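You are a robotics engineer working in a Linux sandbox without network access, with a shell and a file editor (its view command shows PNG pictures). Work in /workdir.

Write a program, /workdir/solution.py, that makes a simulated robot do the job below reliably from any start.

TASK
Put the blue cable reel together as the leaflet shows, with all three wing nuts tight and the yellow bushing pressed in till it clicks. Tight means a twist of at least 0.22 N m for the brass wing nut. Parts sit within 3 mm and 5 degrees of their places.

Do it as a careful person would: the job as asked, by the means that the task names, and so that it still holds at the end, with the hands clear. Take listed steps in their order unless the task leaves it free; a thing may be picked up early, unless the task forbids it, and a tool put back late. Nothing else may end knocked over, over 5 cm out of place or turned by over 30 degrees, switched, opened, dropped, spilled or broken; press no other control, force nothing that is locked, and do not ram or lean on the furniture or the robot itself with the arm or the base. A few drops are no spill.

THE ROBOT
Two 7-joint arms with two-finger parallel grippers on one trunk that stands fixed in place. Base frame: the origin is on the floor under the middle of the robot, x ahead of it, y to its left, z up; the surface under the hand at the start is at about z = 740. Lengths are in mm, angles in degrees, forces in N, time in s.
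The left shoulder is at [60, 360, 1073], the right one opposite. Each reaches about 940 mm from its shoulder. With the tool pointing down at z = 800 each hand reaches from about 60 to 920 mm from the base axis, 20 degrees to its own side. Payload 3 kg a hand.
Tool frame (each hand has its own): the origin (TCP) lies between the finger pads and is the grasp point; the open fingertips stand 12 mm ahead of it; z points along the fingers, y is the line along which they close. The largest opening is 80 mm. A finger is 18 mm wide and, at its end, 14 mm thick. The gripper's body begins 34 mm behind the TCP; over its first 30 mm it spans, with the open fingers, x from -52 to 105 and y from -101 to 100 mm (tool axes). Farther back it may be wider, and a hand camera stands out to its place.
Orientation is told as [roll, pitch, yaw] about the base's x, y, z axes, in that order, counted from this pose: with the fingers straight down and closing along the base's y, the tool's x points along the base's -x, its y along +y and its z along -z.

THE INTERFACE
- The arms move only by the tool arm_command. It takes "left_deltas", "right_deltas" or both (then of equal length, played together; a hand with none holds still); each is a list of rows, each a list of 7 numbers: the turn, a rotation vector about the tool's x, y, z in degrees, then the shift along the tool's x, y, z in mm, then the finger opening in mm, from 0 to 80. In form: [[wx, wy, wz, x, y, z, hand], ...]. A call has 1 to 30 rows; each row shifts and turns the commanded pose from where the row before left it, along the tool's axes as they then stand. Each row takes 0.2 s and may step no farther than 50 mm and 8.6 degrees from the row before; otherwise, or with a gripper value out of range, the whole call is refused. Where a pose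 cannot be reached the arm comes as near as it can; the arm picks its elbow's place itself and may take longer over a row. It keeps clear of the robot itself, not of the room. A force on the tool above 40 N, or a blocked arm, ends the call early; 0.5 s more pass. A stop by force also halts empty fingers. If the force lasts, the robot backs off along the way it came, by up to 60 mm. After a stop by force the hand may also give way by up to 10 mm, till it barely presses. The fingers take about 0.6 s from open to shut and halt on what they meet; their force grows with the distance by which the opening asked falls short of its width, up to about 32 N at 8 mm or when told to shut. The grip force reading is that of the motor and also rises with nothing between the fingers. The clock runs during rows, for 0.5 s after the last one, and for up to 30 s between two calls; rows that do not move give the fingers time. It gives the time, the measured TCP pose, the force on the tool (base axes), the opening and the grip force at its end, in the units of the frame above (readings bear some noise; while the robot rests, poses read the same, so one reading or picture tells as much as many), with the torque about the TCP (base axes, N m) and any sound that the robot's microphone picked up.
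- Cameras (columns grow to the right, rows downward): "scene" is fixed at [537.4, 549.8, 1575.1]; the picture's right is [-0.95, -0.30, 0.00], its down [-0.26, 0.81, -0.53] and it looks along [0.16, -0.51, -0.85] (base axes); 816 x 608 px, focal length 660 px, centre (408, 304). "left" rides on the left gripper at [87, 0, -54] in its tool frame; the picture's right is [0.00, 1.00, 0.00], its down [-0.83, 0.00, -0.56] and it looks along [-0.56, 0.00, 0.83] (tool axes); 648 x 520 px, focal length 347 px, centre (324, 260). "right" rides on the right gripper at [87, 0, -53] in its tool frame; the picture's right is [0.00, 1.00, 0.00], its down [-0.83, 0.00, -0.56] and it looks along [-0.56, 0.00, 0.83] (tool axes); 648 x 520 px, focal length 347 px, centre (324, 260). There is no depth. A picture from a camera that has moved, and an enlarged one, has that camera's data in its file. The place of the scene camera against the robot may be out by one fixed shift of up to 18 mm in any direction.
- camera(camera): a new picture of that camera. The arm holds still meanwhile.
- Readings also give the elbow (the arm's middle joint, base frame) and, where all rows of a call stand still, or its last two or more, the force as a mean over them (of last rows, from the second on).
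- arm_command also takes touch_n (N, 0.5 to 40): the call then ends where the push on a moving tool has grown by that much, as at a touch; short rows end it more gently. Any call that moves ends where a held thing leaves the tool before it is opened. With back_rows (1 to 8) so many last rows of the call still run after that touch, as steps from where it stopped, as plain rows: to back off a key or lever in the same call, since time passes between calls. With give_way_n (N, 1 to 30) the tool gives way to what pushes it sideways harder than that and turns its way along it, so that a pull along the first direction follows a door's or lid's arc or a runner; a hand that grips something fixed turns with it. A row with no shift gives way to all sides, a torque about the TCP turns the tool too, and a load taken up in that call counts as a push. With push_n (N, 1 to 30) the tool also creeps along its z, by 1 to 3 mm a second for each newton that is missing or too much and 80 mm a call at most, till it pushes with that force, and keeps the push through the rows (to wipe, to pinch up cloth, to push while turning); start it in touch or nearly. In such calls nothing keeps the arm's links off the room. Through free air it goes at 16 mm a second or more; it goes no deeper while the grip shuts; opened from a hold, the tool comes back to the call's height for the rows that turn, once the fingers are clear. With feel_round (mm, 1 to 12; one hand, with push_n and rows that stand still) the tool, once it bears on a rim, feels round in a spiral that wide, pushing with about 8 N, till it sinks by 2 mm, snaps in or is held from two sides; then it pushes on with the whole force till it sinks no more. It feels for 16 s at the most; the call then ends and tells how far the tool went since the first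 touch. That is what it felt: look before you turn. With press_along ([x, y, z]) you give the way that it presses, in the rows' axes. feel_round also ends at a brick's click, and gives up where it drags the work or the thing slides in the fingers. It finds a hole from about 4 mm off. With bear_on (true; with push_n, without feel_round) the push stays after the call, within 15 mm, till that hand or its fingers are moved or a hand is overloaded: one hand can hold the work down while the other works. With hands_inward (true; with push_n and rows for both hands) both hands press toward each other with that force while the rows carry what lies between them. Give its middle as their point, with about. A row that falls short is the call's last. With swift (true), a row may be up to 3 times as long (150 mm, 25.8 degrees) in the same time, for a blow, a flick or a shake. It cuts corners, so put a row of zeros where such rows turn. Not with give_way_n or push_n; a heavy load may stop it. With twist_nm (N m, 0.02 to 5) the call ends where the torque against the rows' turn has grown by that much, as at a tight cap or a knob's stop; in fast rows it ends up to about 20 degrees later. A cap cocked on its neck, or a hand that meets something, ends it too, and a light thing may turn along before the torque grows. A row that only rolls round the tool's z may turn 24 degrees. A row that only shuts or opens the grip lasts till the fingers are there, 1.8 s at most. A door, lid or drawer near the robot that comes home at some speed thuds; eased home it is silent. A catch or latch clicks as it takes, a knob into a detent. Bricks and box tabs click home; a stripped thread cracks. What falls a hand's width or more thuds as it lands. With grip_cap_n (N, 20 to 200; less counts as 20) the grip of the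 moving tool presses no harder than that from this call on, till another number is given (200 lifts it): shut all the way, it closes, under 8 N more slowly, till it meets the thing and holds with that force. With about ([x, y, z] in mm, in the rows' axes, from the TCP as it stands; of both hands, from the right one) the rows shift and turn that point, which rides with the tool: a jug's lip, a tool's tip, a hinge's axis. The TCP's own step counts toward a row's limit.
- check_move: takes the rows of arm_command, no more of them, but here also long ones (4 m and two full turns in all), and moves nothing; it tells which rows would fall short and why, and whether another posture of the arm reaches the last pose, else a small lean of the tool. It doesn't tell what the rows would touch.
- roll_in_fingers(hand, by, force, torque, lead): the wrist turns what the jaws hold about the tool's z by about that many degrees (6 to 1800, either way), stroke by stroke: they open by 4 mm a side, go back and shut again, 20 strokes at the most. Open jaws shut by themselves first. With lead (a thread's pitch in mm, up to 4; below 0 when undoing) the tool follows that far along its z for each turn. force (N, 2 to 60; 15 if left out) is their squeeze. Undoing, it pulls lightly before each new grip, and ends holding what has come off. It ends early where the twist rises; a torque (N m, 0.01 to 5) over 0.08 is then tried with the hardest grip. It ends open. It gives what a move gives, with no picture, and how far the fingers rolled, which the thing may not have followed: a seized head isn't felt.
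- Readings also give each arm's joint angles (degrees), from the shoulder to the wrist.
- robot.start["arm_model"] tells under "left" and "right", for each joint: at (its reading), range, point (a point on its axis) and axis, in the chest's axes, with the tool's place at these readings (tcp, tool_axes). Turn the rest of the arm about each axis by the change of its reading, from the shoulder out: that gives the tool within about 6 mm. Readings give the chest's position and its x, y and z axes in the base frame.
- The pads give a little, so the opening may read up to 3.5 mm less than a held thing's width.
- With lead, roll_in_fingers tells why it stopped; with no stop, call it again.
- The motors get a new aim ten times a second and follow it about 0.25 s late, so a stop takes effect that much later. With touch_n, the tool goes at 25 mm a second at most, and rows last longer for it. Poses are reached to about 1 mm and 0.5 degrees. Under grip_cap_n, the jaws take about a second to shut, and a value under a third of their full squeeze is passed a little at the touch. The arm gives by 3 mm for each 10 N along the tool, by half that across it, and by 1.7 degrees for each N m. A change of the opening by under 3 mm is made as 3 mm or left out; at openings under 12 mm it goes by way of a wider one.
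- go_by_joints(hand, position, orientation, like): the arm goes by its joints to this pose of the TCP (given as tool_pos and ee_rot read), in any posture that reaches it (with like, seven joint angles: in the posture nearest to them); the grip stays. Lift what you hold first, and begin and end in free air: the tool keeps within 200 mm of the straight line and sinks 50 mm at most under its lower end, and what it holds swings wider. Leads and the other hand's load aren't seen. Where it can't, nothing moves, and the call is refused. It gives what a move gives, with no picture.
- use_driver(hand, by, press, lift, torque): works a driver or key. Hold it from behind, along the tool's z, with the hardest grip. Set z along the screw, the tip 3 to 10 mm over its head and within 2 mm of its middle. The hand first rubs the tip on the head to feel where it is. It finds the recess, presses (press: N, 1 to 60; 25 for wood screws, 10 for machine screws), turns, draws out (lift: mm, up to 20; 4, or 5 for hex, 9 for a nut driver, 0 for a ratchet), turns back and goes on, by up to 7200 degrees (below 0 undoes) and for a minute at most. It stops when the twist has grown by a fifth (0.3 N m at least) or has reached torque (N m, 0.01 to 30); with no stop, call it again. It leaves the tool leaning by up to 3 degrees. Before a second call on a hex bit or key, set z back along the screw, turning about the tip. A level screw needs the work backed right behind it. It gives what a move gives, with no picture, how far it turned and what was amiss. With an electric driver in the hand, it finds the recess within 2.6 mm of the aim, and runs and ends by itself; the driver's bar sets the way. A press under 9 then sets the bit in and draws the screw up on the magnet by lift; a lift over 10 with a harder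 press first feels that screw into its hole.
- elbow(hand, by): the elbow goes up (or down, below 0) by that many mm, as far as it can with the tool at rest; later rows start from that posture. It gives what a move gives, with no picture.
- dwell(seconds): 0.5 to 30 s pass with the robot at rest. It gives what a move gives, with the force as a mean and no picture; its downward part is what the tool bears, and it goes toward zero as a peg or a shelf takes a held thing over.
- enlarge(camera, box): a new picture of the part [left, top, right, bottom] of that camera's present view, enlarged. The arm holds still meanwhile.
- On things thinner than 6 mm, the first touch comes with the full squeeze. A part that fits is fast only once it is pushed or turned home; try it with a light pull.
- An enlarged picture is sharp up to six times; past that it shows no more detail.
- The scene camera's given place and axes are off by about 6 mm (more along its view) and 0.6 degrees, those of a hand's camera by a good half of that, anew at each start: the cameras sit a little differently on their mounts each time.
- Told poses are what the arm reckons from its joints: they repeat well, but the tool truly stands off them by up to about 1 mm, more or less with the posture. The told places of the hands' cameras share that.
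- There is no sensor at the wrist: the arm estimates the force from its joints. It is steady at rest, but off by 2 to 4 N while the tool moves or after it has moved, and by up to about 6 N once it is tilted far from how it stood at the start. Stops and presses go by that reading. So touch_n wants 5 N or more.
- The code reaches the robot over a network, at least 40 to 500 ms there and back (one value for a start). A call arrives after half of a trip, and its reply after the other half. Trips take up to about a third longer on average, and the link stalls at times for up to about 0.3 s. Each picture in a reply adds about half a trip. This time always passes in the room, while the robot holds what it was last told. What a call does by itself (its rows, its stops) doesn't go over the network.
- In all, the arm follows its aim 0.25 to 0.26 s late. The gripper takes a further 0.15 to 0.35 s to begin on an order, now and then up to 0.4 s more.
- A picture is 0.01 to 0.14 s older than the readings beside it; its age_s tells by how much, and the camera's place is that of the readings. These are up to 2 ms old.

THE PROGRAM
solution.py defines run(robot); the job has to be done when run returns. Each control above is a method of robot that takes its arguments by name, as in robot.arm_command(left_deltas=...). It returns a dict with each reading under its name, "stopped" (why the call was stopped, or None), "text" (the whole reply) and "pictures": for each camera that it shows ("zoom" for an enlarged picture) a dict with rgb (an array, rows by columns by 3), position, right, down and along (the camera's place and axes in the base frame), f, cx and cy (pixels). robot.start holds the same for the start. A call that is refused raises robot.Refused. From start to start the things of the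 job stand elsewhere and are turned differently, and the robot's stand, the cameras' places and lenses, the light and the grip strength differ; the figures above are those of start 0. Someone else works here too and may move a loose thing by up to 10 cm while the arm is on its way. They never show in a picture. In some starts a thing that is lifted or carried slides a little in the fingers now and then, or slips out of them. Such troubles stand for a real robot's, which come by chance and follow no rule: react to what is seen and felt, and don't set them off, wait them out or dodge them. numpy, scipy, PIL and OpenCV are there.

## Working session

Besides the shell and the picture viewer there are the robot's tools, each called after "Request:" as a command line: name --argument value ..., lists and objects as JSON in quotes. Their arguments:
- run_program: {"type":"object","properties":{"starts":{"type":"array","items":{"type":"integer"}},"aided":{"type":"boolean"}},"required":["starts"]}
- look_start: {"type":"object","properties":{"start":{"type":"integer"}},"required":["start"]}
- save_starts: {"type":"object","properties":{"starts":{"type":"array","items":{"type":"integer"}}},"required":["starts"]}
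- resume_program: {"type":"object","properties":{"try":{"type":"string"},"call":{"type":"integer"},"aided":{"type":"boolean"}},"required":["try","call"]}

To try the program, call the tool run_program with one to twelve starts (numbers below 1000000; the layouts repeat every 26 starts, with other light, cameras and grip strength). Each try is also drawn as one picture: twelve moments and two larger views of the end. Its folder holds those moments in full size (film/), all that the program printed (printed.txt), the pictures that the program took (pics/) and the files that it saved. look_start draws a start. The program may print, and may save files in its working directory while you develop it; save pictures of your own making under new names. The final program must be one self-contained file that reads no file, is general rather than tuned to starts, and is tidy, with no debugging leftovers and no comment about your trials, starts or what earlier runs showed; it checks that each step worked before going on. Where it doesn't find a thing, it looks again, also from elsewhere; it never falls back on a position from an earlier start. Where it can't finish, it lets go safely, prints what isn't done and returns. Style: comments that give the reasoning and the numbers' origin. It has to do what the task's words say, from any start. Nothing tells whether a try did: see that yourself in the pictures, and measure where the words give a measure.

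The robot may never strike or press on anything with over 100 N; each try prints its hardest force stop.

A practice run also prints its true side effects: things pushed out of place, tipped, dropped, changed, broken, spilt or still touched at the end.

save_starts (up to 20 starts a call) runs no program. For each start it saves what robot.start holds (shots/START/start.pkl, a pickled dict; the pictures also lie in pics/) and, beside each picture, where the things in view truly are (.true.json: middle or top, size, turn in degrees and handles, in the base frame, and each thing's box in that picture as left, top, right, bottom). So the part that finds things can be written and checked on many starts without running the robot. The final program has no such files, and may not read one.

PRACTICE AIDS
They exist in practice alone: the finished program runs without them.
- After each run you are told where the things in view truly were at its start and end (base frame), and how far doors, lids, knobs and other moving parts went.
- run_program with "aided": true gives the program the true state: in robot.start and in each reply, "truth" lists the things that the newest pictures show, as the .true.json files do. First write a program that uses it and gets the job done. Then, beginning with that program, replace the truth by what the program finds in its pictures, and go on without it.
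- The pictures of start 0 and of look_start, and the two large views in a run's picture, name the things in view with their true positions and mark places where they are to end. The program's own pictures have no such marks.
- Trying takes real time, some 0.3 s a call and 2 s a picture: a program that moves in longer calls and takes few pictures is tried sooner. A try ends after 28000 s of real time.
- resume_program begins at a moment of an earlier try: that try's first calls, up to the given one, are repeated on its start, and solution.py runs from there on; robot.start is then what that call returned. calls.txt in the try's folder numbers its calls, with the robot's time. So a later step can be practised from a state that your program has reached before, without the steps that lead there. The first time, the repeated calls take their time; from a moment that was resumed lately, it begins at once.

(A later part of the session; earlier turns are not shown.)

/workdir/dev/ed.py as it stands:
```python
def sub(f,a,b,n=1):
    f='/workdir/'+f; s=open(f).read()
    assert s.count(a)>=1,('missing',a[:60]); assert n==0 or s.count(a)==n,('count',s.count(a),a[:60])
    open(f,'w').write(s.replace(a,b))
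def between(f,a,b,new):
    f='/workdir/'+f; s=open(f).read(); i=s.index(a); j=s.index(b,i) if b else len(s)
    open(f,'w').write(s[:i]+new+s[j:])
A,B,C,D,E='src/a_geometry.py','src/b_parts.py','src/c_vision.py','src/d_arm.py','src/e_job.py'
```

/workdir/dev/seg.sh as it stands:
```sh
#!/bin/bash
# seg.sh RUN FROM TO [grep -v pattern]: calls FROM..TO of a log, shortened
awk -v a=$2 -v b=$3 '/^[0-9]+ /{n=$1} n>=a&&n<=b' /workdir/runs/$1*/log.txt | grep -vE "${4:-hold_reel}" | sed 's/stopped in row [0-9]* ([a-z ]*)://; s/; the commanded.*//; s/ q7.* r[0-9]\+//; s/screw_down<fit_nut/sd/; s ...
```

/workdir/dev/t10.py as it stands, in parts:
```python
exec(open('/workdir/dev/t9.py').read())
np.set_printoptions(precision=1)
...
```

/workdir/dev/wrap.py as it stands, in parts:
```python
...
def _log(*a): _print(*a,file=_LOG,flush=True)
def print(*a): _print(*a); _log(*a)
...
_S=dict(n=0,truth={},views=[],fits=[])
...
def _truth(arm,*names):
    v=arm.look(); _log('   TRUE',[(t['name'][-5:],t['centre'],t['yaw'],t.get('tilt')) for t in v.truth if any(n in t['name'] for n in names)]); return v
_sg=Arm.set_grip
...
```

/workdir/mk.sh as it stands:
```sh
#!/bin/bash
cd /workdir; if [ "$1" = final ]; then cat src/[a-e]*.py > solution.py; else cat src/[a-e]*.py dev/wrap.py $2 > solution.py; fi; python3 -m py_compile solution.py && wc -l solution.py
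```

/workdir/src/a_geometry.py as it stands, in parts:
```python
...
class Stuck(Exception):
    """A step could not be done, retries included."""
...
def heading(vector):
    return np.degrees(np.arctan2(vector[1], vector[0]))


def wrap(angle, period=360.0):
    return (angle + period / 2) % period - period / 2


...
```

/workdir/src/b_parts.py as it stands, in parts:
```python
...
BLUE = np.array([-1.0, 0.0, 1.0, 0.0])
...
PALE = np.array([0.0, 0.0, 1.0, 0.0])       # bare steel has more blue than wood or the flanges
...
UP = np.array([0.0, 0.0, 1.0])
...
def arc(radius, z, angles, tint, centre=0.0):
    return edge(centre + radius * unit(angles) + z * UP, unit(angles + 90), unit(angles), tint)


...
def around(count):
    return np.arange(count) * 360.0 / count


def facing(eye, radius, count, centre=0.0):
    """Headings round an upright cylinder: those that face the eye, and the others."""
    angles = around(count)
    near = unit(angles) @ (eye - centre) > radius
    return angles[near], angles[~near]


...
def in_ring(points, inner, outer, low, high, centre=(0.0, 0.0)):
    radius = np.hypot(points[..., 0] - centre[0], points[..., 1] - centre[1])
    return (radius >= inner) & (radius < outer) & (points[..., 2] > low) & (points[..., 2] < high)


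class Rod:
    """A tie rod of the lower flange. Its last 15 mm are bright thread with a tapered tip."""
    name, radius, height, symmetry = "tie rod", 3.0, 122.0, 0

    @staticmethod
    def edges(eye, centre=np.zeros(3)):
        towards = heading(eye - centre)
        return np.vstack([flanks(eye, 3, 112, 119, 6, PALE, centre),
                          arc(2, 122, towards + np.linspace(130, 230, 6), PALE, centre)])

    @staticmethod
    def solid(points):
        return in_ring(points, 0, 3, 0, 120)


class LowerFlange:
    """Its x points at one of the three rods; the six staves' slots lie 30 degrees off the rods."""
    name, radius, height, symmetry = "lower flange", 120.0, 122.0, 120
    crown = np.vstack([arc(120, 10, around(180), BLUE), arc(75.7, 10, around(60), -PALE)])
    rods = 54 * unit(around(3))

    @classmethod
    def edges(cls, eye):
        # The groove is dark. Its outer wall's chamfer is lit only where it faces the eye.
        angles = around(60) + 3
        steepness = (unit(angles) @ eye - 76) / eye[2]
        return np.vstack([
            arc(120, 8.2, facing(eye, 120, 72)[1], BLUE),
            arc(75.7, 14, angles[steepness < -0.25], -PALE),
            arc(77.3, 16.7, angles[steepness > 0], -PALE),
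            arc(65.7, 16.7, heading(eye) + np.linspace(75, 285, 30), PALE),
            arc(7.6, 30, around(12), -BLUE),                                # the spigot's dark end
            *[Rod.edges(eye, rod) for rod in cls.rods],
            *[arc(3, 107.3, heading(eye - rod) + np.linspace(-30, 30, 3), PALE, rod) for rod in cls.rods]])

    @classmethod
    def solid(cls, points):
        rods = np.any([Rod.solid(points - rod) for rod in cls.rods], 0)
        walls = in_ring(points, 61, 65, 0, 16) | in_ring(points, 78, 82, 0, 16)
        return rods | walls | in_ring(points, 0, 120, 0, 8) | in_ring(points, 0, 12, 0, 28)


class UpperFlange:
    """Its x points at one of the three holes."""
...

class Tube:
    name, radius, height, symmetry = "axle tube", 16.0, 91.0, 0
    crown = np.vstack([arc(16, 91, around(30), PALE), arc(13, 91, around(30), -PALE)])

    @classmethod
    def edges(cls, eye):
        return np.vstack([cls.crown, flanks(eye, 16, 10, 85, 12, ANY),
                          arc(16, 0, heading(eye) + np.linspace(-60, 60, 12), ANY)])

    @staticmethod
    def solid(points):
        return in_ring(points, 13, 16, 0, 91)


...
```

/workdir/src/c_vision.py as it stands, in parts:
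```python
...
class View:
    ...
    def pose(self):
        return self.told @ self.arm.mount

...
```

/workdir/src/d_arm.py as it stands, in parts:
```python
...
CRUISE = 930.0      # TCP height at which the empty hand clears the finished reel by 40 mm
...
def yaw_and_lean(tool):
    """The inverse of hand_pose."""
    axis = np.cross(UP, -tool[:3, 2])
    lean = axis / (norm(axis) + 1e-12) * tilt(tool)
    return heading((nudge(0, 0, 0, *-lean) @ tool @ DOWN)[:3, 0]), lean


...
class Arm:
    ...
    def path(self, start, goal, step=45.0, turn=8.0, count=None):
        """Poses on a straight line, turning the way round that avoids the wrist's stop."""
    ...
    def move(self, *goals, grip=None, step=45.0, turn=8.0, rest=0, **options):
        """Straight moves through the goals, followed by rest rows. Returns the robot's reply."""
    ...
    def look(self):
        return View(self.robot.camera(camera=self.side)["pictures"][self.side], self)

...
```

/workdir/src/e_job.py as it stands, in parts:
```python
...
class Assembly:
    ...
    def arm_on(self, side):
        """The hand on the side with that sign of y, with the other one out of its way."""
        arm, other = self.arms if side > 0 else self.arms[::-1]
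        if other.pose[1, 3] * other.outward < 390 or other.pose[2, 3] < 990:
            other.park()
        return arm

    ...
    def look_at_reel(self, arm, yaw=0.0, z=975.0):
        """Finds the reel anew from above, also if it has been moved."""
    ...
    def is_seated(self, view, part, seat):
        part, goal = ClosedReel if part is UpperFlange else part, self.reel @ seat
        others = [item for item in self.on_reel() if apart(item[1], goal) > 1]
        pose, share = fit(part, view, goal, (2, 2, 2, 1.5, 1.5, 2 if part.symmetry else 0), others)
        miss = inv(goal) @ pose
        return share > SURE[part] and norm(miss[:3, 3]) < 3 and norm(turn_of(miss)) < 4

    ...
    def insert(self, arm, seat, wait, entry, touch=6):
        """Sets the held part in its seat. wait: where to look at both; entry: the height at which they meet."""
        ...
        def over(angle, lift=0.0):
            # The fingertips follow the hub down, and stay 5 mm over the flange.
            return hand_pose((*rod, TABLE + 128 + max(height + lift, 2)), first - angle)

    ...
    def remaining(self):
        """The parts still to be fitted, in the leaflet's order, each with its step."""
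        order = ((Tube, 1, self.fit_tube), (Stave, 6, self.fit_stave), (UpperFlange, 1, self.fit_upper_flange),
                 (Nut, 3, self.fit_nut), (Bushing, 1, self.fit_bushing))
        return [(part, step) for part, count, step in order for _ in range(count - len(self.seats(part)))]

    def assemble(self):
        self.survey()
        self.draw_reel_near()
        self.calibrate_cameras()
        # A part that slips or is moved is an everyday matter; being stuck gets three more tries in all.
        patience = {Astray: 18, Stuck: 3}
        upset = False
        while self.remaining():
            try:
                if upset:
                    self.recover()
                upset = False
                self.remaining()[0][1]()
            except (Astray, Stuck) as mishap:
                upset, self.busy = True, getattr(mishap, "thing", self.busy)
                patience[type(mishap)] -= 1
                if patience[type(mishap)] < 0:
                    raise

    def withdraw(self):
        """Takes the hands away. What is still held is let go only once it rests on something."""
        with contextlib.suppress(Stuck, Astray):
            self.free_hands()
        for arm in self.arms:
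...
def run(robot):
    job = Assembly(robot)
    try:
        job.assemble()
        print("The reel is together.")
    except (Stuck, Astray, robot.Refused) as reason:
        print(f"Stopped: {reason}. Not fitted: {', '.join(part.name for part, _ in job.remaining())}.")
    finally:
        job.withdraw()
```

View /workdir/runs/042_start4/film.png

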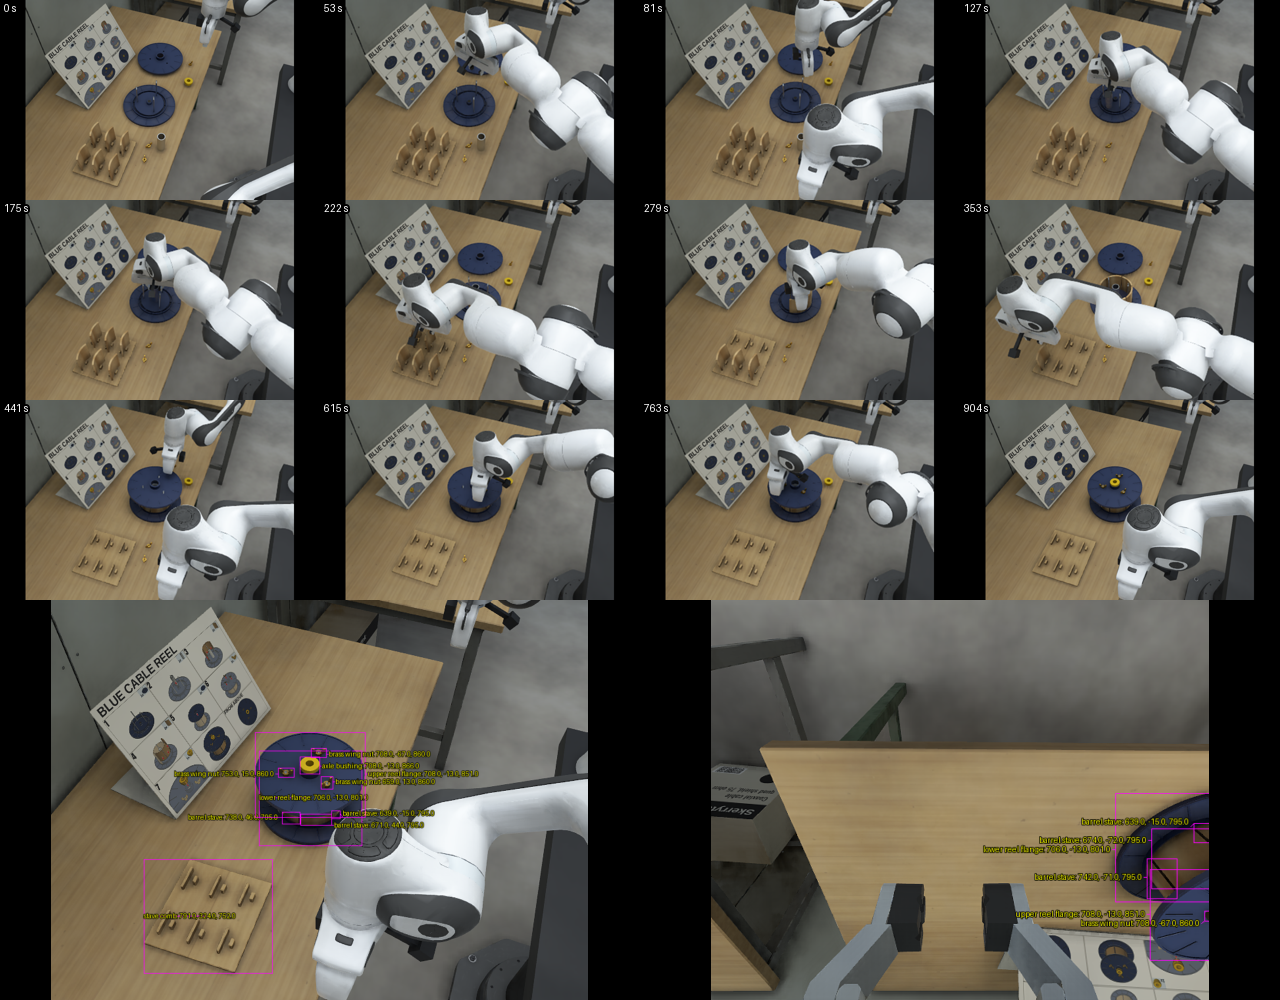

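```bash
cd /workdir && W=210 FORCE=1 dev/seg.sh 042_start5 228 244 'xxxx'; W=210 FORCE=1 dev/seg.sh 042_start5 260 283 'xxxx'; ls runs/042_start5/pics | tail -40 | tr '\n' ' '
```

```text
229 r carry<bring [715. -51.5 892.4] y-168.9 l0.3 f [-0.9 -1.5 -1.7] m-0.02 w 13.9 g 32.2 
230 r bring<start_nut [714.8 -51.5 892.5] y-168.9 l0.3 f [-1. -1.4 -2. ] m0.00 w 13.9 g 31.3 
 fit locate_held<see_held wing nut [231] 0.74 [715. -51.5 876.4] y-169.6 t0.1 ERR [-0. -0.5 -0.1] y0.4 truetilt 0 inhand [ 0.3 0. 16.1] [-0. 0.1 0.7]
 fit locate_held<see_held wing nut [231] 0.78 [713.6 -51.8 875.4] y-169.2 t0.5 ERR [-1.4 -0.8 -1.1] y0.8 truetilt 0 inhand [-1.2 0.1 17.1] [-0.2 -0.4 -0.4]
 fit locate_held<see_held wing nut [231] 0.67 [714.4 -51.7 874.1] y-169.3 t15.1 ERR [-3. -1.1 -2.7] y0.7 truetilt 0 inhand [-0.3 0.1 18.4] [ 0.1 -0.7 0.4]
 fit locate_held<see_held wing nut [231] 0.72 [716.8 -51.3 876.3] y-169.3 t14.7 ERR [-0.6 -0.7 -0.6] y0.7 truetilt 0 inhand [ 2.1 0.1 16.2] [-0. -1.1 0.4]
 fit locate_held<see_held wing nut [231] 0.69 [712.9 -52. 872.9] y-169.3 t15.6 ERR [-4.6 -1.5 -3.9] y0.7 truetilt 0 inhand [-1.9 0.1 19.6] [-0.1 -0.2 0.4]
 fit locate_held<see_held wing nut [231] 0.61 [718.6 -50.9 877.8] y-169.4 t14.9 ERR [ 1.2 -0.3 0.9] y0.6 truetilt 0 inhand [ 4. 0.1 14.7] [ 0. -0.9 0.5]
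 fit locate_held<see_held wing nut [231] 0.66 [711.1 -52.4 871.6] y-169.2 t15.4 ERR [-6.4 -1.9 -5.2] y0.8 truetilt 0 inhand [-3.7 0.2 20.9] [-0.2 -0.4 0.4]
 fit see_reel<bring upper flange [231] 0.72 [711.6 3.3 835.7] y32.8 t0.0 ERR [ 0.6 -0.7 0.2] y-0.2 truetilt 0 
 fit locate<start_nut tie rod [231] 1.00 [714.2 -51.7 740. ] y-169.0 t0.0 
232 r lower<start_nut [714.1 -51.8 893. ] y-168.4 l0.3 f [ 0.5 -0.7 -2. ] m0.02 w 13.9 g 31.8 
233 r lower<start_nut [713.9 -52.1 881.1] y-168.4 l0.3 f [ 0.2 -0.9 -1.5] m0.10 w 13.9 g 32.1 
234 r lower<start_nut [714.1 -52. 872.8] y-168.3 l0.3 f [ 0.8 -1.2 -0.4] m0.11 w 13.9 g 32.2 touch
235 r start_nut<fit_nut [715.2 -51.4 872.5] y11.5 l0.5 f [ 1.5 -0.1 2.2] m0.13 w 13.9 g 31.8 
236 r sd [715.2 -51.4 872.5] y11.5 l0.5 f [-0.5 -1.7 -1.1] m0.10 w 21.8 g 0.1 
237 r sd [714.3 -52. 870.8] y5.2 l0.1 f [-0.2 -1.2 -0.6] m0.15 w 17.8 g 0.0 
238 r wind_back<screw_down [714.4 -51.5 871.8] y-174.8 l0.1 f [-0.3 -1.4 -1.1] m0.16 w 17.8 g 0.0 
239 r sd [714.5 -51.6 872.7] y-25.5 l0.1 f [ 0.4 -2.1 -0.4] m0.00 w 18.2 g 1.0 
240 r wind_back<screw_down [714.2 -51.6 872.7] y-174.7 l0.2 f [-0.6 -0.5 -0.1] m0.19 w 17.8 g 0.0 
241 r sd [714.4 -51.6 872.4] y-25.1 l0.1 f [ 0. -0.7 -1.6] m0.05 w 18.0 g 0.5 
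242 r wind_back<screw_down [714.8 -51.4 871.9] y-174.8 l0.3 f [-0.4 -0.5 -0.6] m0.13 w 17.8 g 0.1 
243 r sd [714.8 -51.2 872.3] y-25.2 l0.2 f [-0.5 -1. -1.8] m-0.03 w 18.0 g 0.8 
244 r wind_back<screw_down [715.2 -51.2 871.9] y-174.8 l0.1 f [ 0.2 -1.7 -0.8] m0.28 w 17.8 g 0.0 
260 r wind_back<screw_down [715.2 -51.4 870.2] y-174.5 l0.2 f [ 0.5 -1.3 0.5] m0.00 w 17.8 g 0.0 
261 r sd [715.2 -51.7 870.1] y115.0 l0.1 f [ 0.4 -0.8 -1.7] m0.15 w 18.0 g 1.2 
262 r sd [714.9 -52. 870.5] y45.2 l0.1 f [-0.6 0.1 -1.8] m0.13 w 18.0 g 0.5 
263 r sd [715. -51.4 870.2] y-24.8 l0.1 f [-0.5 -1.6 -1.3] m0.14 w 15.8 g 4.0 
264 r sd [715. -51.4 870.2] y-24.8 l0.1 f [-0.2 -1. -1.2] m0.05 w 23.8 g 0.1 
 TRUE [ ([576.0, 270.0, 749.0], -87.0, 0), ([570.0, 382.0, 749.0], -122.0, 0), ([715.0, -51.0, 860.0], 9.0, 0)]
266 r sd [715.6 -52.2 874.1] y13.0 l0.1 f [-0.2 -1.2 -1.3] m-0.13 w 23.8 g 0.0 
268 l hold_reel<screw_down [711.4 159.3 975. ] y-90.1 l38.2 f [ 0.6 -0.9 1.5] m-0.08 w 0.0 g 22.0 
269 l hold_reel<screw_down [711.9 98.4 877.3] y-90.1 l38.2 f [ 1.6 -0.1 0.5] m-0.14 w 0.0 g 22.0 
270 l hold_reel<screw_down [711.6 99.3 866.2] y-90.0 l38.2 f [ 2.1 -1.6 1.8] m-0.19 w 0.0 g 22.1 touch
271 l hold_reel<screw_down [711.7 99.3 866.1] y-90.1 l38.3 f [-0.9 -1.1 9.1] m-0.21 w 0.0 g 21.8 
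272 r sd [714.7 -51.3 874.7] y13.1 l0.2 f [-0.1 -0.9 -0.3] m0.07 w 2.9 g 32.6 
273 r sd [714.7 -51.1 874.9] y-24.8 l0.3 f [2.2 0. 1.3] m0.01 w 2.9 g 31.8 
274 r sd [714.5 -51.2 873.9] y-24.8 l0.2 f [ 0.9 -0.9 -0.5] m0.01 w 23.8 g 0.1 
 TRUE [ ([576.0, 270.0, 749.0], -87.0, 0), ([570.0, 382.0, 749.0], -122.0, 0), ([715.0, -51.0, 860.0], -24.0, 0)]
276 r wind_back<screw_down [714.7 -51.3 874.1] y154.9 l0.2 f [ 0.1 -1.1 -0.7] m0.13 w 23.8 g 0.0 
277 r sd [715.1 -51.5 874.7] y154.9 l0.2 f [-3.2 -3. 2.7] m0.02 w 2.9 g 32.0 
278 r sd [714.5 -51. 875.5] y64.4 l0.1 f [-4.5 -3.2 4.7] m0.81 w 9.6 g 31.4 
279 r sd [714.2 -51. 875.7] y64.1 l0.1 f [ 0.7 -1.6 -0.3] m0.03 w 24.2 g 0.0 
 TRUE [ ([576.0, 270.0, 749.0], -87.0, 0), ([570.0, 382.0, 749.0], -122.0, 0), ([714.0, -51.0, 860.0], -93.0, 0)]
281 r sd [714.2 -51. 875.7] y64.1 l0.1 f [ 0.6 -1.6 -0.2] m0.01 w 24.2 g 0.0 
 TRUE [ ([576.0, 270.0, 749.0], -87.0, 0), ([570.0, 382.0, 749.0], -122.0, 0), ([714.0, -51.0, 860.0], -93.0, 0)]
283 r sd [714.7 -51.7 928.9] y63.1 l0.1 f [ 1. -1.4 -1. ] m-0.09 w 24.2 g 0.1 
313_right.json 313_right.png 318_right.json 318_right.png 320_right.json 320_right.png 326_left.json 326_left.png 331_left.json 331_left.png 339_left.json 339_left.png 376_left.json 376_left.png 386_left.json 386_left.png 392_left.json 392_left.png 394_left.json 394_left.png 399_left.json 399_left.png 404_left.json 404_left.png 413_left.json 413_left.png 449_left.json 449_left.png 459_left.json 459_left.png 464_left.json 464_left.png 466_left.json 466_left.png 472_right.json 472_right.png 477_right.json 477_right.png 484_right.json 484_right.png 
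```

```bash
cd /workdir && cat > dev/x5.py <<'E'
# probe: after a tightening stroke that pried the jaws, grip again and turn on in steps
_rise=Arm.rise
def _probe_rise(s,z=CRUISE):
    f=_sys._getframe(1)
    if f.f_code.co_name=='screw_down' and _S.get('maxw',0)>6.5:
        L=f.f_locals; over,first,wind_back=L['over'],L['first'],L['wind_back']
        for rep in range(2):
            v=s.look(); t=min((t for t in v.truth if 'wing nut' in t['name']),key=lambda t:norm(np.array(t['centre'][:2])-s.pose[:2,3]))
            cur=(first-yaw_and_lean(s.pose)[0])%360
            a=cur+wrap(first-t['yaw']-cur,180)
            _log('PROBE wings',t['yaw'],'hand',cur,'to',a)
            s.move(over(a,6.3)); _sg(s,0)
            for k in range(1,6):
                if a+12*k>215: break
                s.move(over(a+12*k,6.3),turn=4)
            _sg(s,24); _truth(s,'wing nut','upper')
    _S['maxw']=0
    _rise(s,z)
Arm.rise=_probe_rise
_mv=Arm.move
def _move(s,*a,**k):
    r=_mv(s,*a,**k)
    if 'twist_nm' in k: _S['maxw']=s.width
    return r
Arm.move=_move
E
./mk.sh dev dev/x5.py
```

```text
1947 solution.py
```

Request:
run_program --starts '[6,10]' --aided true

```text
start 6: the program ran to its end; ended at 888 s after 485 calls; force stops 0; side effects: none; picture: runs/043_start6/film.png
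truly, at the start (base frame, mm): lower reel flange middle [752.0, 43.0, 801.0], turned -90.0 degrees; barrel stave middle [724.0, 334.0, 795.0], turned -82.0 degrees; barrel stave middle [786.0, 343.0, 795.0], turned -82.0 degrees; barrel stave middle [849.0, 353.0, 795.0], turned -82.0 degrees; barrel stave middle [739.0, 231.0, 795.0], turned -82.0 degrees; barrel stave middle [802.0, 241.0, 795.0], turned -82.0 degrees; barrel stave middle [864.0, 250.0, 795.0], turned -82.0 degrees; axle tube middle [581.0, 97.0, 785.0], turned -104.0 degrees; upper reel flange middle [803.0, -218.0, 755.0], turned -91.0 degrees; axle bushing middle [617.0, -122.0, 751.0], turned -118.0 degrees; brass wing nut middle [660.0, 293.0, 749.0], turned -96.0 degrees; brass wing nut middle [626.0, 391.0, 749.0], turned -68.0 degrees; brass wing nut middle [587.0, -227.0, 749.0], turned -60.0 degrees; stave comb middle [795.0, 292.0, 752.0], turned -82.0 degrees
truly, at the end (base frame, mm): lower reel flange middle [672.0, 56.0, 801.0], turned 149.0 degrees; barrel stave middle [706.0, -2.0, 795.0], turned -150.0 degrees; barrel stave middle [638.0, -1.0, 795.0], turned 150.0 degrees; upper reel flange middle [673.0, 57.0, 851.0], turned -91.0 degrees; axle bushing middle [673.0, 57.0, 866.0], turned -89.0 degrees; brass wing nut middle [625.0, 84.0, 860.0], turned -168.0 degrees; brass wing nut middle [719.0, 83.0, 860.0], turned -114.0 degrees; brass wing nut middle [671.0, 2.0, 860.0], turned -175.0 degrees; stave comb middle [796.0, 292.0, 752.0], turned -81.0 degrees
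The reel is together.

start 10: the program ran to its end; ended at 946 s after 474 calls; force stops 0; side effects: none; picture: runs/043_start10/film.png
truly, at the start (base frame, mm): lower reel flange middle [709.0, -21.0, 801.0], turned -89.0 degrees; barrel stave middle [722.0, 313.0, 795.0], turned -92.0 degrees; barrel stave middle [785.0, 311.0, 795.0], turned -92.0 degrees; barrel stave middle [848.0, 309.0, 795.0], turned -92.0 degrees; barrel stave middle [719.0, 209.0, 795.0], turned -92.0 degrees; barrel stave middle [782.0, 207.0, 795.0], turned -92.0 degrees; barrel stave middle [845.0, 205.0, 795.0], turned -92.0 degrees; axle tube middle [619.0, 165.0, 785.0], turned -96.0 degrees; upper reel flange middle [789.0, -318.0, 755.0], turned -93.0 degrees; axle bushing middle [603.0, -197.0, 751.0], turned -90.0 degrees; brass wing nut middle [593.0, 293.0, 749.0], turned -86.0 degrees; brass wing nut middle [654.0, 297.0, 749.0], turned -62.0 degrees; brass wing nut middle [581.0, -272.0, 749.0], turned -91.0 degrees; stave comb middle [785.0, 259.0, 752.0], turned -92.0 degrees
truly, at the end (base frame, mm): lower reel flange middle [707.0, -19.0, 801.0], turned -155.0 degrees; barrel stave middle [640.0, -13.0, 795.0], turned 86.0 degrees; barrel stave middle [736.0, -80.0, 795.0], turned -154.0 degrees; barrel stave middle [668.0, -73.0, 795.0], turned 145.0 degrees; upper reel flange middle [707.0, -19.0, 851.0], turned -36.0 degrees; brass wing nut middle [658.0, -42.0, 860.0], turned -114.0 degrees; brass wing nut middle [711.0, 35.0, 860.0], turned -115.0 degrees; brass wing nut middle [751.0, -50.0, 860.0], turned -114.0 degrees; stave comb middle [786.0, 259.0, 752.0], turned -91.0 degrees
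The reel is together.
```

```bash
cd /workdir && dev/sum.sh 043; grep -c PROBE runs/043*/log.txt
```

```text
#### /workdir/runs/043_start10/log.txt
182 check reaches<fit_stave left hand would fall short: row 1 (row 1: the arm is stretched; short by 4.0 mm and 3.0 degrees; no clear posture reaches the last
    FOUND wing nut [587.2 240.8 740. ] y-63.0 t0.0 z2 1.00 xup 0.00 ERR [0.2 0.8 0.5] y-2.0 truetilt 0
471 r press<fit_bushing [707.2 -17.8 889. ] y83.9 l0.2 m0.02 w 22.0 g 1.1 q7 -62 t940 r1741 heard: snap
l:ube:0:0 l:ave:0:0 l:ave:0:0 l:ave:60:3 l:ave:0:0 l:ave:0:0 l:ave:0:0 r:nge:0:0 r:nut:0:0 l:nut:0:0 r:nut:0:0 l:nut:0:0 r:ing:0:0 
30:calibrate_cameras 50:tube 72:stave 94:stave 116:stave 138:stave 166:stave 187:stave 210:upper_flange 279:nut 374:nut 443:nut 472:bushing 
twists 269:0.12/w2.6 274:0.48/w2.6 364:0.04/w2.6 369:0.49/w2.6 433:0.08/w2.3 438:0.44/w2.6
min shares {'is_seated<check_reel stave': 0.77, 'see_reel<bring lower flange': 0.68, 'see_reel<bring upper flange': 0.76} lowers 13
#### /workdir/runs/043_start6/log.txt
482 r press<fit_bushing [672.7  57.3 889.1] y88.5 l0.3 m0.08 w 22.7 g 4.0 q7 -52 t882 r1790 heard: snap
l:ube:0:0 l:ave:0:0 l:ave:0:0 l:ave:138:9 l:ave:0:0 l:ave:0:0 l:ave:0:0 r:nge:0:0 r:nut:0:0 l:nut:0:0 l:nut:0:0 r:ing:0:0 
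41:calibrate_cameras 61:tube 83:stave 105:stave 133:stave 155:stave 177:stave 199:stave 222:upper_flange 311:nut 384:nut 453:nut 483:bushing 
twists 281:0.12/w2.4 298:0.95/w6.4 370:0.10/w2.4 375:0.26/w2.4 379:0.50/w2.6 443:-0.05/w2.4 448:0.63/w2.6
min shares {'is_seated<check_reel stave': 0.78, 'see_reel<bring lower flange': 0.83, 'see_reel<bring upper flange': 0.72} lowers 13
runs/043_start10/log.txt:0
runs/043_start6/log.txt:2
```

View /workdir/runs/043_start10/film.png

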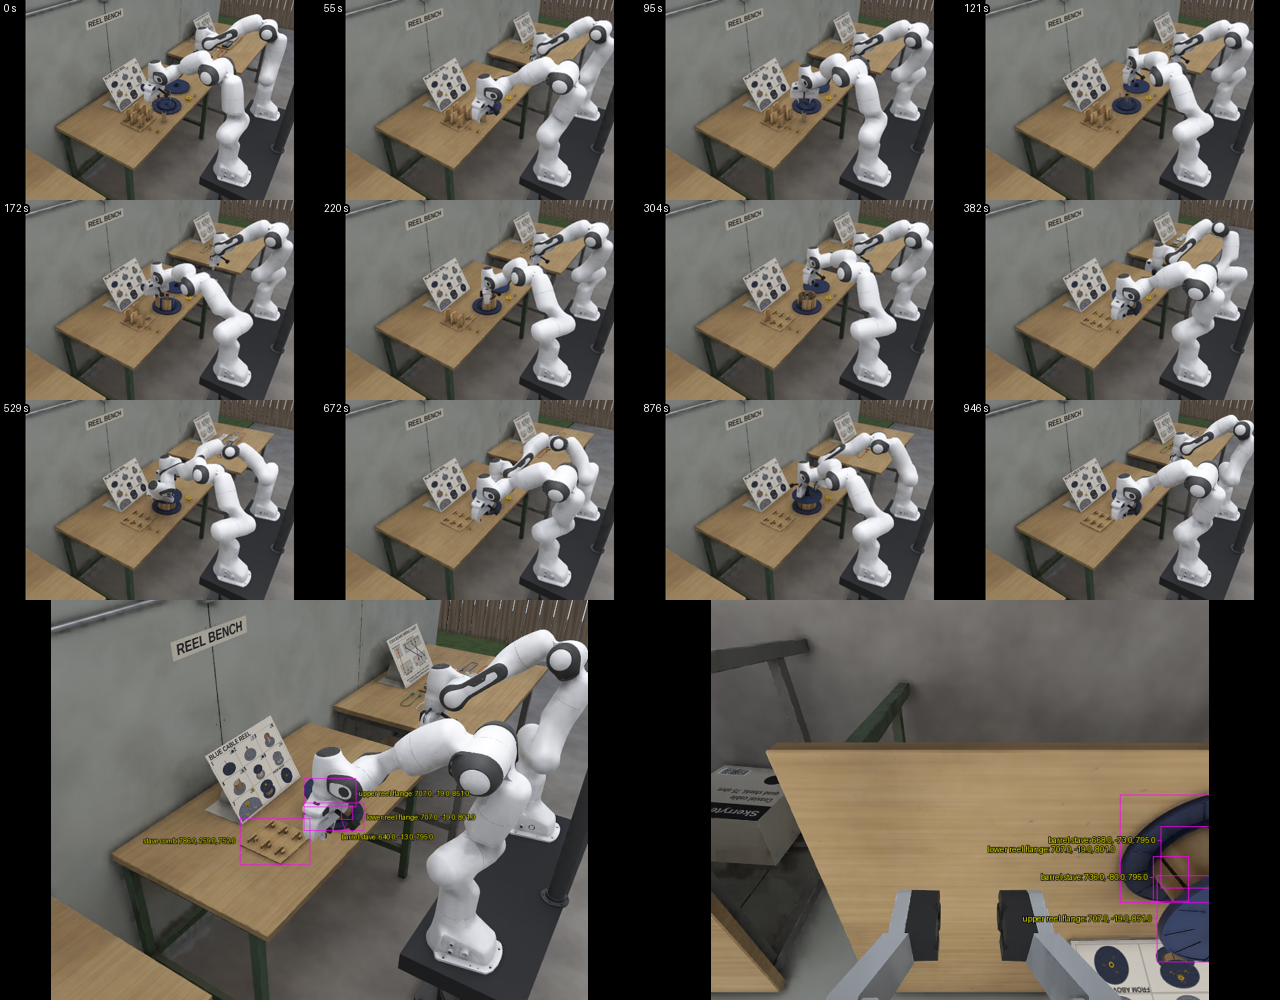

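```bash
cd /workdir && W=190 FORCE=1 dev/seg.sh 043_start6 268 311 'hold_reel' | sed 's/(\[660.*0), (\[626[^)]*),//'
```

```text
268 r sd [672.5 2.4 869.7] y114.7 l0.2 f [ 0.8 -1.5 -0.4] m0.02 w 17.8 g 1.0 
269 r sd [672.2 2. 869.9] y44.9 l0.2 f [-1.6 -1.2 0.9] m0.14 w 17.8 g 0.8 
270 r sd [672.4 2.5 869.5] y-24.9 l0.1 f [ 0.2 -0.1 -0.3] m0.11 w 18.3 g 3.2 
271 r sd [672.6 2.5 869.7] y-24.7 l0.0 f [ 0.4 -0.4 -0.3] m0.04 w 24.2 g 0.1 
 TRUE [  ([672.0, 3.0, 860.0], 14.0, 0)]
273 r sd [672.2 2.3 874.9] y13.3 l0.3 f [-0.5 -0.1 -0.2] m0.04 w 24.2 g 0.1 
279 r sd [671.9 2.5 875.1] y13.3 l0.3 f [-1.1 -0.2 -0.3] m-0.03 w 2.2 g 44.3 
280 r sd [671.7 2.8 875. ] y-24.9 l0.2 f [-3.4 0.4 0.1] m0.13 w 2.4 g 44.3 
281 r sd [671.8 2.5 874.9] y-24.8 l0.2 f [-0.8 -0.5 0.3] m0.01 w 24.4 g 0.0 
 TRUE [  ([672.0, 3.0, 860.0], -25.0, 0)]
283 r wind_back<screw_down [672.5 2.5 874.6] y155.1 l0.3 f [ 0. 0.7 -1.1] m0.00 w 24.4 g 0.2 
284 r sd [672.4 2.5 874.8] y155.2 l0.3 f [ 0.1 0.5 -0.9] m0.10 w 2.2 g 44.4 
285 r sd [670.6 2.6 874.7] y64.9 l0.3 f [-4.8 -2.2 1.4] m1.12 w 9.9 g 44.3 
286 r sd [670.2 2.6 874.8] y64.8 l0.3 f [-0.1 -0.6 0. ] m0.01 w 23.5 g 0.1 
 TRUE [  ([670.0, 3.0, 860.0], -90.0, 0)]
288 r sd [670.2 2.6 874.8] y64.8 l0.3 f [-0.1 -0.6 0. ] m0.01 w 23.5 g 0.1 
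 TRUE [  ([670.0, 3.0, 860.0], -90.0, 0)]
PROBE wings -90.0 hand 120.19973819994762 to 95.00000000000001
291 r sd [672.8 2.3 874. ] y89.5 l0.2 f [-0.7 -1.2 -1.3] m0.11 w 23.5 g 0.1 
292 r sd [672.4 2.2 874.1] y89.7 l0.2 f [-1.9 -1.7 -1.3] m0.27 w 2.6 g 44.3 
293 r sd [672.4 2.1 874.1] y78.4 l0.4 f [-2.3 -0.7 -1. ] m0.45 w 2.6 g 44.4 
294 r sd [672.3 2.1 874.1] y66.6 l0.3 f [-2.8 -0.7 -0.9] m0.72 w 2.9 g 43.6 
295 r sd [672.4 2.2 874.1] y54.6 l0.1 f [-3.2 -1. 0.1] m0.75 w 2.6 g 44.4 
296 r sd [672.4 2.3 874. ] y42.7 l0.2 f [-3.5 0.1 0. ] m0.84 w 3.5 g 44.2 
297 r sd [672.6 2.6 874.1] y30.6 l0.0 f [-4. -1.5 0.6] m1.07 w 6.4 g 44.0 
298 r sd [672.8 2.3 874.5] y29.0 l0.0 f [-1. -0.6 -0.1] m0.12 w 24.4 g 0.0 
 TRUE [  ([672.0, 3.0, 860.0], -135.0, 0)]
PROBE wings -135.0 hand 156.0 to 140.0
301 r sd [672.3 2.1 875. ] y43.9 l0.1 f [-0.3 -1.6 0.4] m0.04 w 24.4 g 0.0 
302 r sd [672.5 2.9 874.9] y44.5 l0.0 f [-0.5 0.9 1.8] m0.44 w 2.4 g 44.4 
303 r sd [672.4 3. 874.9] y33.6 l0.1 f [-3.1 -0.8 3.4] m0.92 w 5.5 g 44.2 
304 r sd [672.2 2.9 874.8] y21.9 l0.1 f [-3. 1.1 2.9] m1.04 w 9.2 g 44.2 
305 r sd [672.8 2.8 874.8] y9.3 l0.1 f [-1.4 0.2 1. ] m0.81 w 4.8 g 44.2 
306 r sd [672.4 2.7 874.8] y-2.7 l0.3 f [-2.9 0.5 2.6] m1.05 w 7.9 g 43.5 
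307 r sd [672.1 2.5 874.8] y-14.5 l0.2 f [-0.5 -0.1 2.1] m0.95 w 7.9 g 44.2 
308 r sd [673.1 2.1 873.9] y-16.6 l0.2 f [ 1.1 -0.3 -0.5] m0.00 w 24.0 g 0.1 
 TRUE [  ([670.0, 2.0, 860.0], -176.0, 0)]
310 r sd [672.4 2.7 929.1] y-16.5 l0.3 f [ 0.4 -0.9 -1. ] m0.13 w 24.0 g 0.0 
311 l sd [669.7 214.3 970.7] y-89.8 l37.9 f [-0.5 3.1 0.6] m0.14 w 0.0 g 31.3 
== STATE 311 fit_nut
```

```bash
cd /workdir && cat > /tmp/e.py <<'E'
import sys; sys.path.insert(0,'/workdir/dev')
from ed import *
between(B,'''    @staticmethod
    def edges(eye):
        return np.vstack([
            arc(120, 16.5''','''    @staticmethod
    def solid(points):
        return in_ring(points, 17, 120, 8, 15)''','''    @classmethod
    def edges(cls, eye):
        return np.vstack([
            arc(120, 16.5, facing(eye, 120, 90)[1], BLUE),
            arc(17, 31, around(30), -PALE),                                 # the collar's bore
            arc(22.6, 31, heading(eye) + np.linspace(-55, 55, 12), PALE),
            *[cls.hole(eye, rod) for rod in LowerFlange.rods]])

    @staticmethod
    def hole(eye, centre):
        return arc(4, 15, around(12), -PALE, centre)

''')
between(B,'''    @staticmethod
    def edges(eye):
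        return np.vstack([UpperFlange.edges(eye)[:-36]''','''class Tube:''','''    @staticmethod
    def hole(eye, centre):
        return Rod.edges(eye, centre - 96 * UP)


''')
sub(E,'''                if patience[type(mishap)] < 0:
                    raise
''','''                if patience[type(mishap)] < 0:
                    raise
        # A bushing that has clicked must not be pulled at again, so this last look is only for the report.
        arm = self.arm_on(-self.left.pose[1, 3] - self.right.pose[1, 3])
        if not any(self.is_seated(self.look_at_reel(arm, yaw * arm.outward), *self.fitted[-1]) for yaw in (0, -70)):
            raise Stuck("the bushing has clicked, but is not seen in its place")
''')
sub(E,'''        print(f"Stopped: {reason}. Not fitted: {', '.join(part.name for part, _ in job.remaining())}.")''',
'''        print(f"Stopped: {reason}. Not fitted: {', '.join(part.name for part, _ in job.remaining()) or 'nothing'}.")''')
E
python3 /tmp/e.py && ./mk.sh && sed -n '/^class UpperFlange/,/^class Tube/p' src/b_parts.py
```

```text
1929 solution.py
class UpperFlange:
    """Its x points at one of the three holes."""
    name, radius, height, symmetry = "upper flange", 120.0, 31.0, 120
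    crown = arc(120, 15, around(180), BLUE)

    @classmethod
    def edges(cls, eye):
        return np.vstack([
            arc(120, 16.5, facing(eye, 120, 90)[1], BLUE),
            arc(17, 31, around(30), -PALE),                                 # the collar's bore
            arc(22.6, 31, heading(eye) + np.linspace(-55, 55, 12), PALE),
            *[cls.hole(eye, rod) for rod in LowerFlange.rods]])

    @staticmethod
    def hole(eye, centre):
        return arc(4, 15, around(12), -PALE, centre)

    @staticmethod
    def solid(points):
        return in_ring(points, 17, 120, 8, 15) | in_ring(points, 17, 22.6, 0, 31) | in_ring(points, 64, 80, 0, 9)


class ClosedReel(UpperFlange):
    """The upper flange in its place, where the rods' bright tips fill its holes."""

    @staticmethod
    def hole(eye, centre):
        return Rod.edges(eye, centre - 96 * UP)


class Tube:
```

Request:
run_program --starts '[8,9,11,12]' --aided true

```text
start 8: the program ran to its end; ended at 842 s after 463 calls; force stops 0; side effects: none; picture: runs/044_start8/film.png
truly, at the start (base frame, mm): lower reel flange middle [728.0, 27.0, 801.0], turned -81.0 degrees; barrel stave middle [710.0, 368.0, 795.0], turned -81.0 degrees; barrel stave middle [772.0, 377.0, 795.0], turned -81.0 degrees; barrel stave middle [835.0, 387.0, 795.0], turned -81.0 degrees; barrel stave middle [726.0, 265.0, 795.0], turned -81.0 degrees; barrel stave middle [788.0, 275.0, 795.0], turned -81.0 degrees; barrel stave middle [850.0, 284.0, 795.0], turned -81.0 degrees; axle tube middle [626.0, 206.0, 785.0], turned -92.0 degrees; upper reel flange middle [801.0, -281.0, 755.0], turned -80.0 degrees; axle bushing middle [622.0, -195.0, 751.0], turned -105.0 degrees; brass wing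 nut middle [634.0, 291.0, 749.0], turned -109.0 degrees; brass wing nut middle [632.0, 371.0, 749.0], turned -77.0 degrees; brass wing nut middle [615.0, -267.0, 749.0], turned -59.0 degrees; stave comb middle [781.0, 326.0, 752.0], turned -81.0 degrees
truly, at the end (base frame, mm): lower reel flange middle [709.0, 18.0, 801.0], turned 148.0 degrees; barrel stave middle [677.0, 77.0, 795.0], turned 29.0 degrees; barrel stave middle [744.0, 76.0, 795.0], turned -31.0 degrees; barrel stave middle [742.0, -41.0, 795.0], turned -151.0 degrees; barrel stave middle [675.0, -40.0, 795.0], turned 149.0 degrees; barrel stave middle [642.0, 19.0, 795.0], turned 89.0 degrees; upper reel flange middle [710.0, 19.0, 851.0], turned -92.0 degrees; axle bushing middle [710.0, 19.0, 866.0], turned -77.0 degrees; brass wing nut middle [663.0, 46.0, 860.0], turned -159.0 degrees; brass wing nut middle [757.0, 43.0, 860.0], turned -115.0 degrees; brass wing nut middle [708.0, -36.0, 860.0], turned -90.0 degrees; stave comb middle [781.0, 326.0, 752.0], turned -81.0 degrees
Stopped: lost sight of the reel. Not fitted: nothing.

start 9: the program ran to its end; ended at 891 s after 487 calls; force stops 0; side effects: none; picture: runs/044_start9/film.png
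truly, at the start (base frame, mm): lower reel flange middle [739.0, 19.0, 801.0], turned -79.0 degrees; barrel stave middle [754.0, 396.0, 795.0], turned -110.0 degrees; barrel stave middle [813.0, 374.0, 795.0], turned -110.0 degrees; barrel stave middle [872.0, 353.0, 795.0], turned -110.0 degrees; barrel stave middle [718.0, 298.0, 795.0], turned -110.0 degrees; barrel stave middle [777.0, 277.0, 795.0], turned -110.0 degrees; barrel stave middle [836.0, 255.0, 795.0], turned -110.0 degrees; axle tube middle [632.0, 200.0, 785.0], turned -104.0 degrees; upper reel flange middle [801.0, -316.0, 755.0], turned -70.0 degrees; axle bushing middle [587.0, -186.0, 751.0], turned -93.0 degrees; brass wing nut middle [570.0, 207.0, 749.0], turned -81.0 degrees; brass wing nut middle [566.0, 357.0, 749.0], turned -113.0 degrees; brass wing nut middle [607.0, -275.0, 749.0], turned -119.0 degrees
truly, at the end (base frame, mm): lower reel flange middle [714.0, -3.0, 801.0], turned 151.0 degrees; barrel stave middle [678.0, 55.0, 795.0], turned 32.0 degrees; barrel stave middle [646.0, -5.0, 795.0], turned 92.0 degrees; barrel stave middle [749.0, -60.0, 795.0], turned -147.0 degrees; barrel stave middle [682.0, -62.0, 795.0], turned 152.0 degrees; upper reel flange middle [715.0, -2.0, 851.0], turned -89.0 degrees; axle bushing middle [715.0, -2.0, 866.0], turned -96.0 degrees; brass wing nut middle [666.0, 23.0, 860.0], turned -116.0 degrees; brass wing nut middle [760.0, 25.0, 860.0], turned -115.0 degrees; brass wing nut middle [715.0, -57.0, 860.0], turned -116.0 degrees; stave comb middle [796.0, 325.0, 752.0], turned -110.0 degrees
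The reel is together.

start 11: the program ran to its end; ended at 929 s after 465 calls; force stops 0; side effects: none; picture: runs/044_start11/film.png
truly, at the start (base frame, mm): lower reel flange middle [751.0, 31.0, 801.0], turned -90.0 degrees; barrel stave middle [725.0, 339.0, 795.0], turned -76.0 degrees; barrel stave middle [786.0, 354.0, 795.0], turned -76.0 degrees; barrel stave middle [848.0, 369.0, 795.0], turned -76.0 degrees; barrel stave middle [751.0, 238.0, 795.0], turned -76.0 degrees; barrel stave middle [812.0, 253.0, 795.0], turned -76.0 degrees; barrel stave middle [873.0, 268.0, 795.0], turned -76.0 degrees; axle tube middle [628.0, 188.0, 785.0], turned -68.0 degrees; upper reel flange middle [806.0, -347.0, 755.0], turned -107.0 degrees; axle bushing middle [576.0, -205.0, 751.0], turned -89.0 degrees; brass wing nut middle [581.0, 245.0, 749.0], turned -122.0 degrees; brass wing nut middle [612.0, 386.0, 749.0], turned -89.0 degrees; brass wing nut middle [622.0, -289.0, 749.0], turned -83.0 degrees; stave comb middle [800.0, 304.0, 752.0], turned -76.0 degrees
truly, at the end (base frame, mm): lower reel flange middle [714.0, 7.0, 801.0], turned 152.0 degrees; barrel stave middle [749.0, -50.0, 795.0], turned -148.0 degrees; barrel stave middle [681.0, -52.0, 795.0], turned 152.0 degrees; upper reel flange middle [714.0, 6.0, 851.0], turned -89.0 degrees; axle bushing middle [714.0, 6.0, 866.0], turned -97.0 degrees; brass wing nut middle [666.0, 33.0, 860.0], turned -114.0 degrees; brass wing nut middle [760.0, 35.0, 860.0], turned -116.0 degrees; brass wing nut middle [715.0, -47.0, 860.0], turned -113.0 degrees; stave comb middle [801.0, 304.0, 752.0], turned -76.0 degrees
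The reel is together.

start 12: the program ran to its end; ended at 1209 s after 620 calls; force stops 0; side effects: none; picture: runs/044_start12/film.png
truly, at the start (base frame, mm): lower reel flange middle [730.0, 21.0, 801.0], turned -103.0 degrees; barrel stave middle [686.0, 389.0, 795.0], turned -91.0 degrees; barrel stave middle [749.0, 388.0, 795.0], turned -91.0 degrees; barrel stave middle [812.0, 387.0, 795.0], turned -91.0 degrees; barrel stave middle [684.0, 285.0, 795.0], turned -91.0 degrees; barrel stave middle [747.0, 284.0, 795.0], turned -91.0 degrees; barrel stave middle [810.0, 283.0, 795.0], turned -91.0 degrees; axle tube middle [596.0, 228.0, 785.0], turned -102.0 degrees; upper reel flange middle [762.0, -345.0, 755.0], turned -91.0 degrees; axle bushing middle [707.0, -168.0, 751.0], turned -87.0 degrees; brass wing nut middle [668.0, 198.0, 749.0], turned -98.0 degrees; brass wing nut middle [568.0, 309.0, 749.0], turned -99.0 degrees; brass wing nut middle [573.0, -266.0, 749.0], turned -74.0 degrees
truly, at the end (base frame, mm): lower reel flange middle [718.0, 0.0, 801.0], turned -154.0 degrees; barrel stave middle [748.0, -60.0, 795.0], turned -153.0 degrees; barrel stave middle [681.0, -56.0, 795.0], turned 147.0 degrees; upper reel flange middle [719.0, 1.0, 851.0], turned -34.0 degrees; axle bushing middle [719.0, 1.0, 866.0], turned -103.0 degrees; brass wing nut middle [669.0, -24.0, 860.0], turned -115.0 degrees; brass wing nut middle [721.0, 54.0, 860.0], turned 66.0 degrees; brass wing nut middle [762.0, -30.0, 860.0], turned -115.0 degrees; stave comb middle [749.0, 336.0, 752.0], turned -91.0 degrees
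DROP 180 carry<bring [783.  187.  863.5]
astray 180 fit_stave the stave goes astray
astray 367 fit_nut the wing nut goes astray
DROP 460 carry<bring [681.3 216.2 772.6]
astray 460 fit_nut the wing nut goes astray
Stopped: lost sight of the reel. Not fitted: nothing.
```

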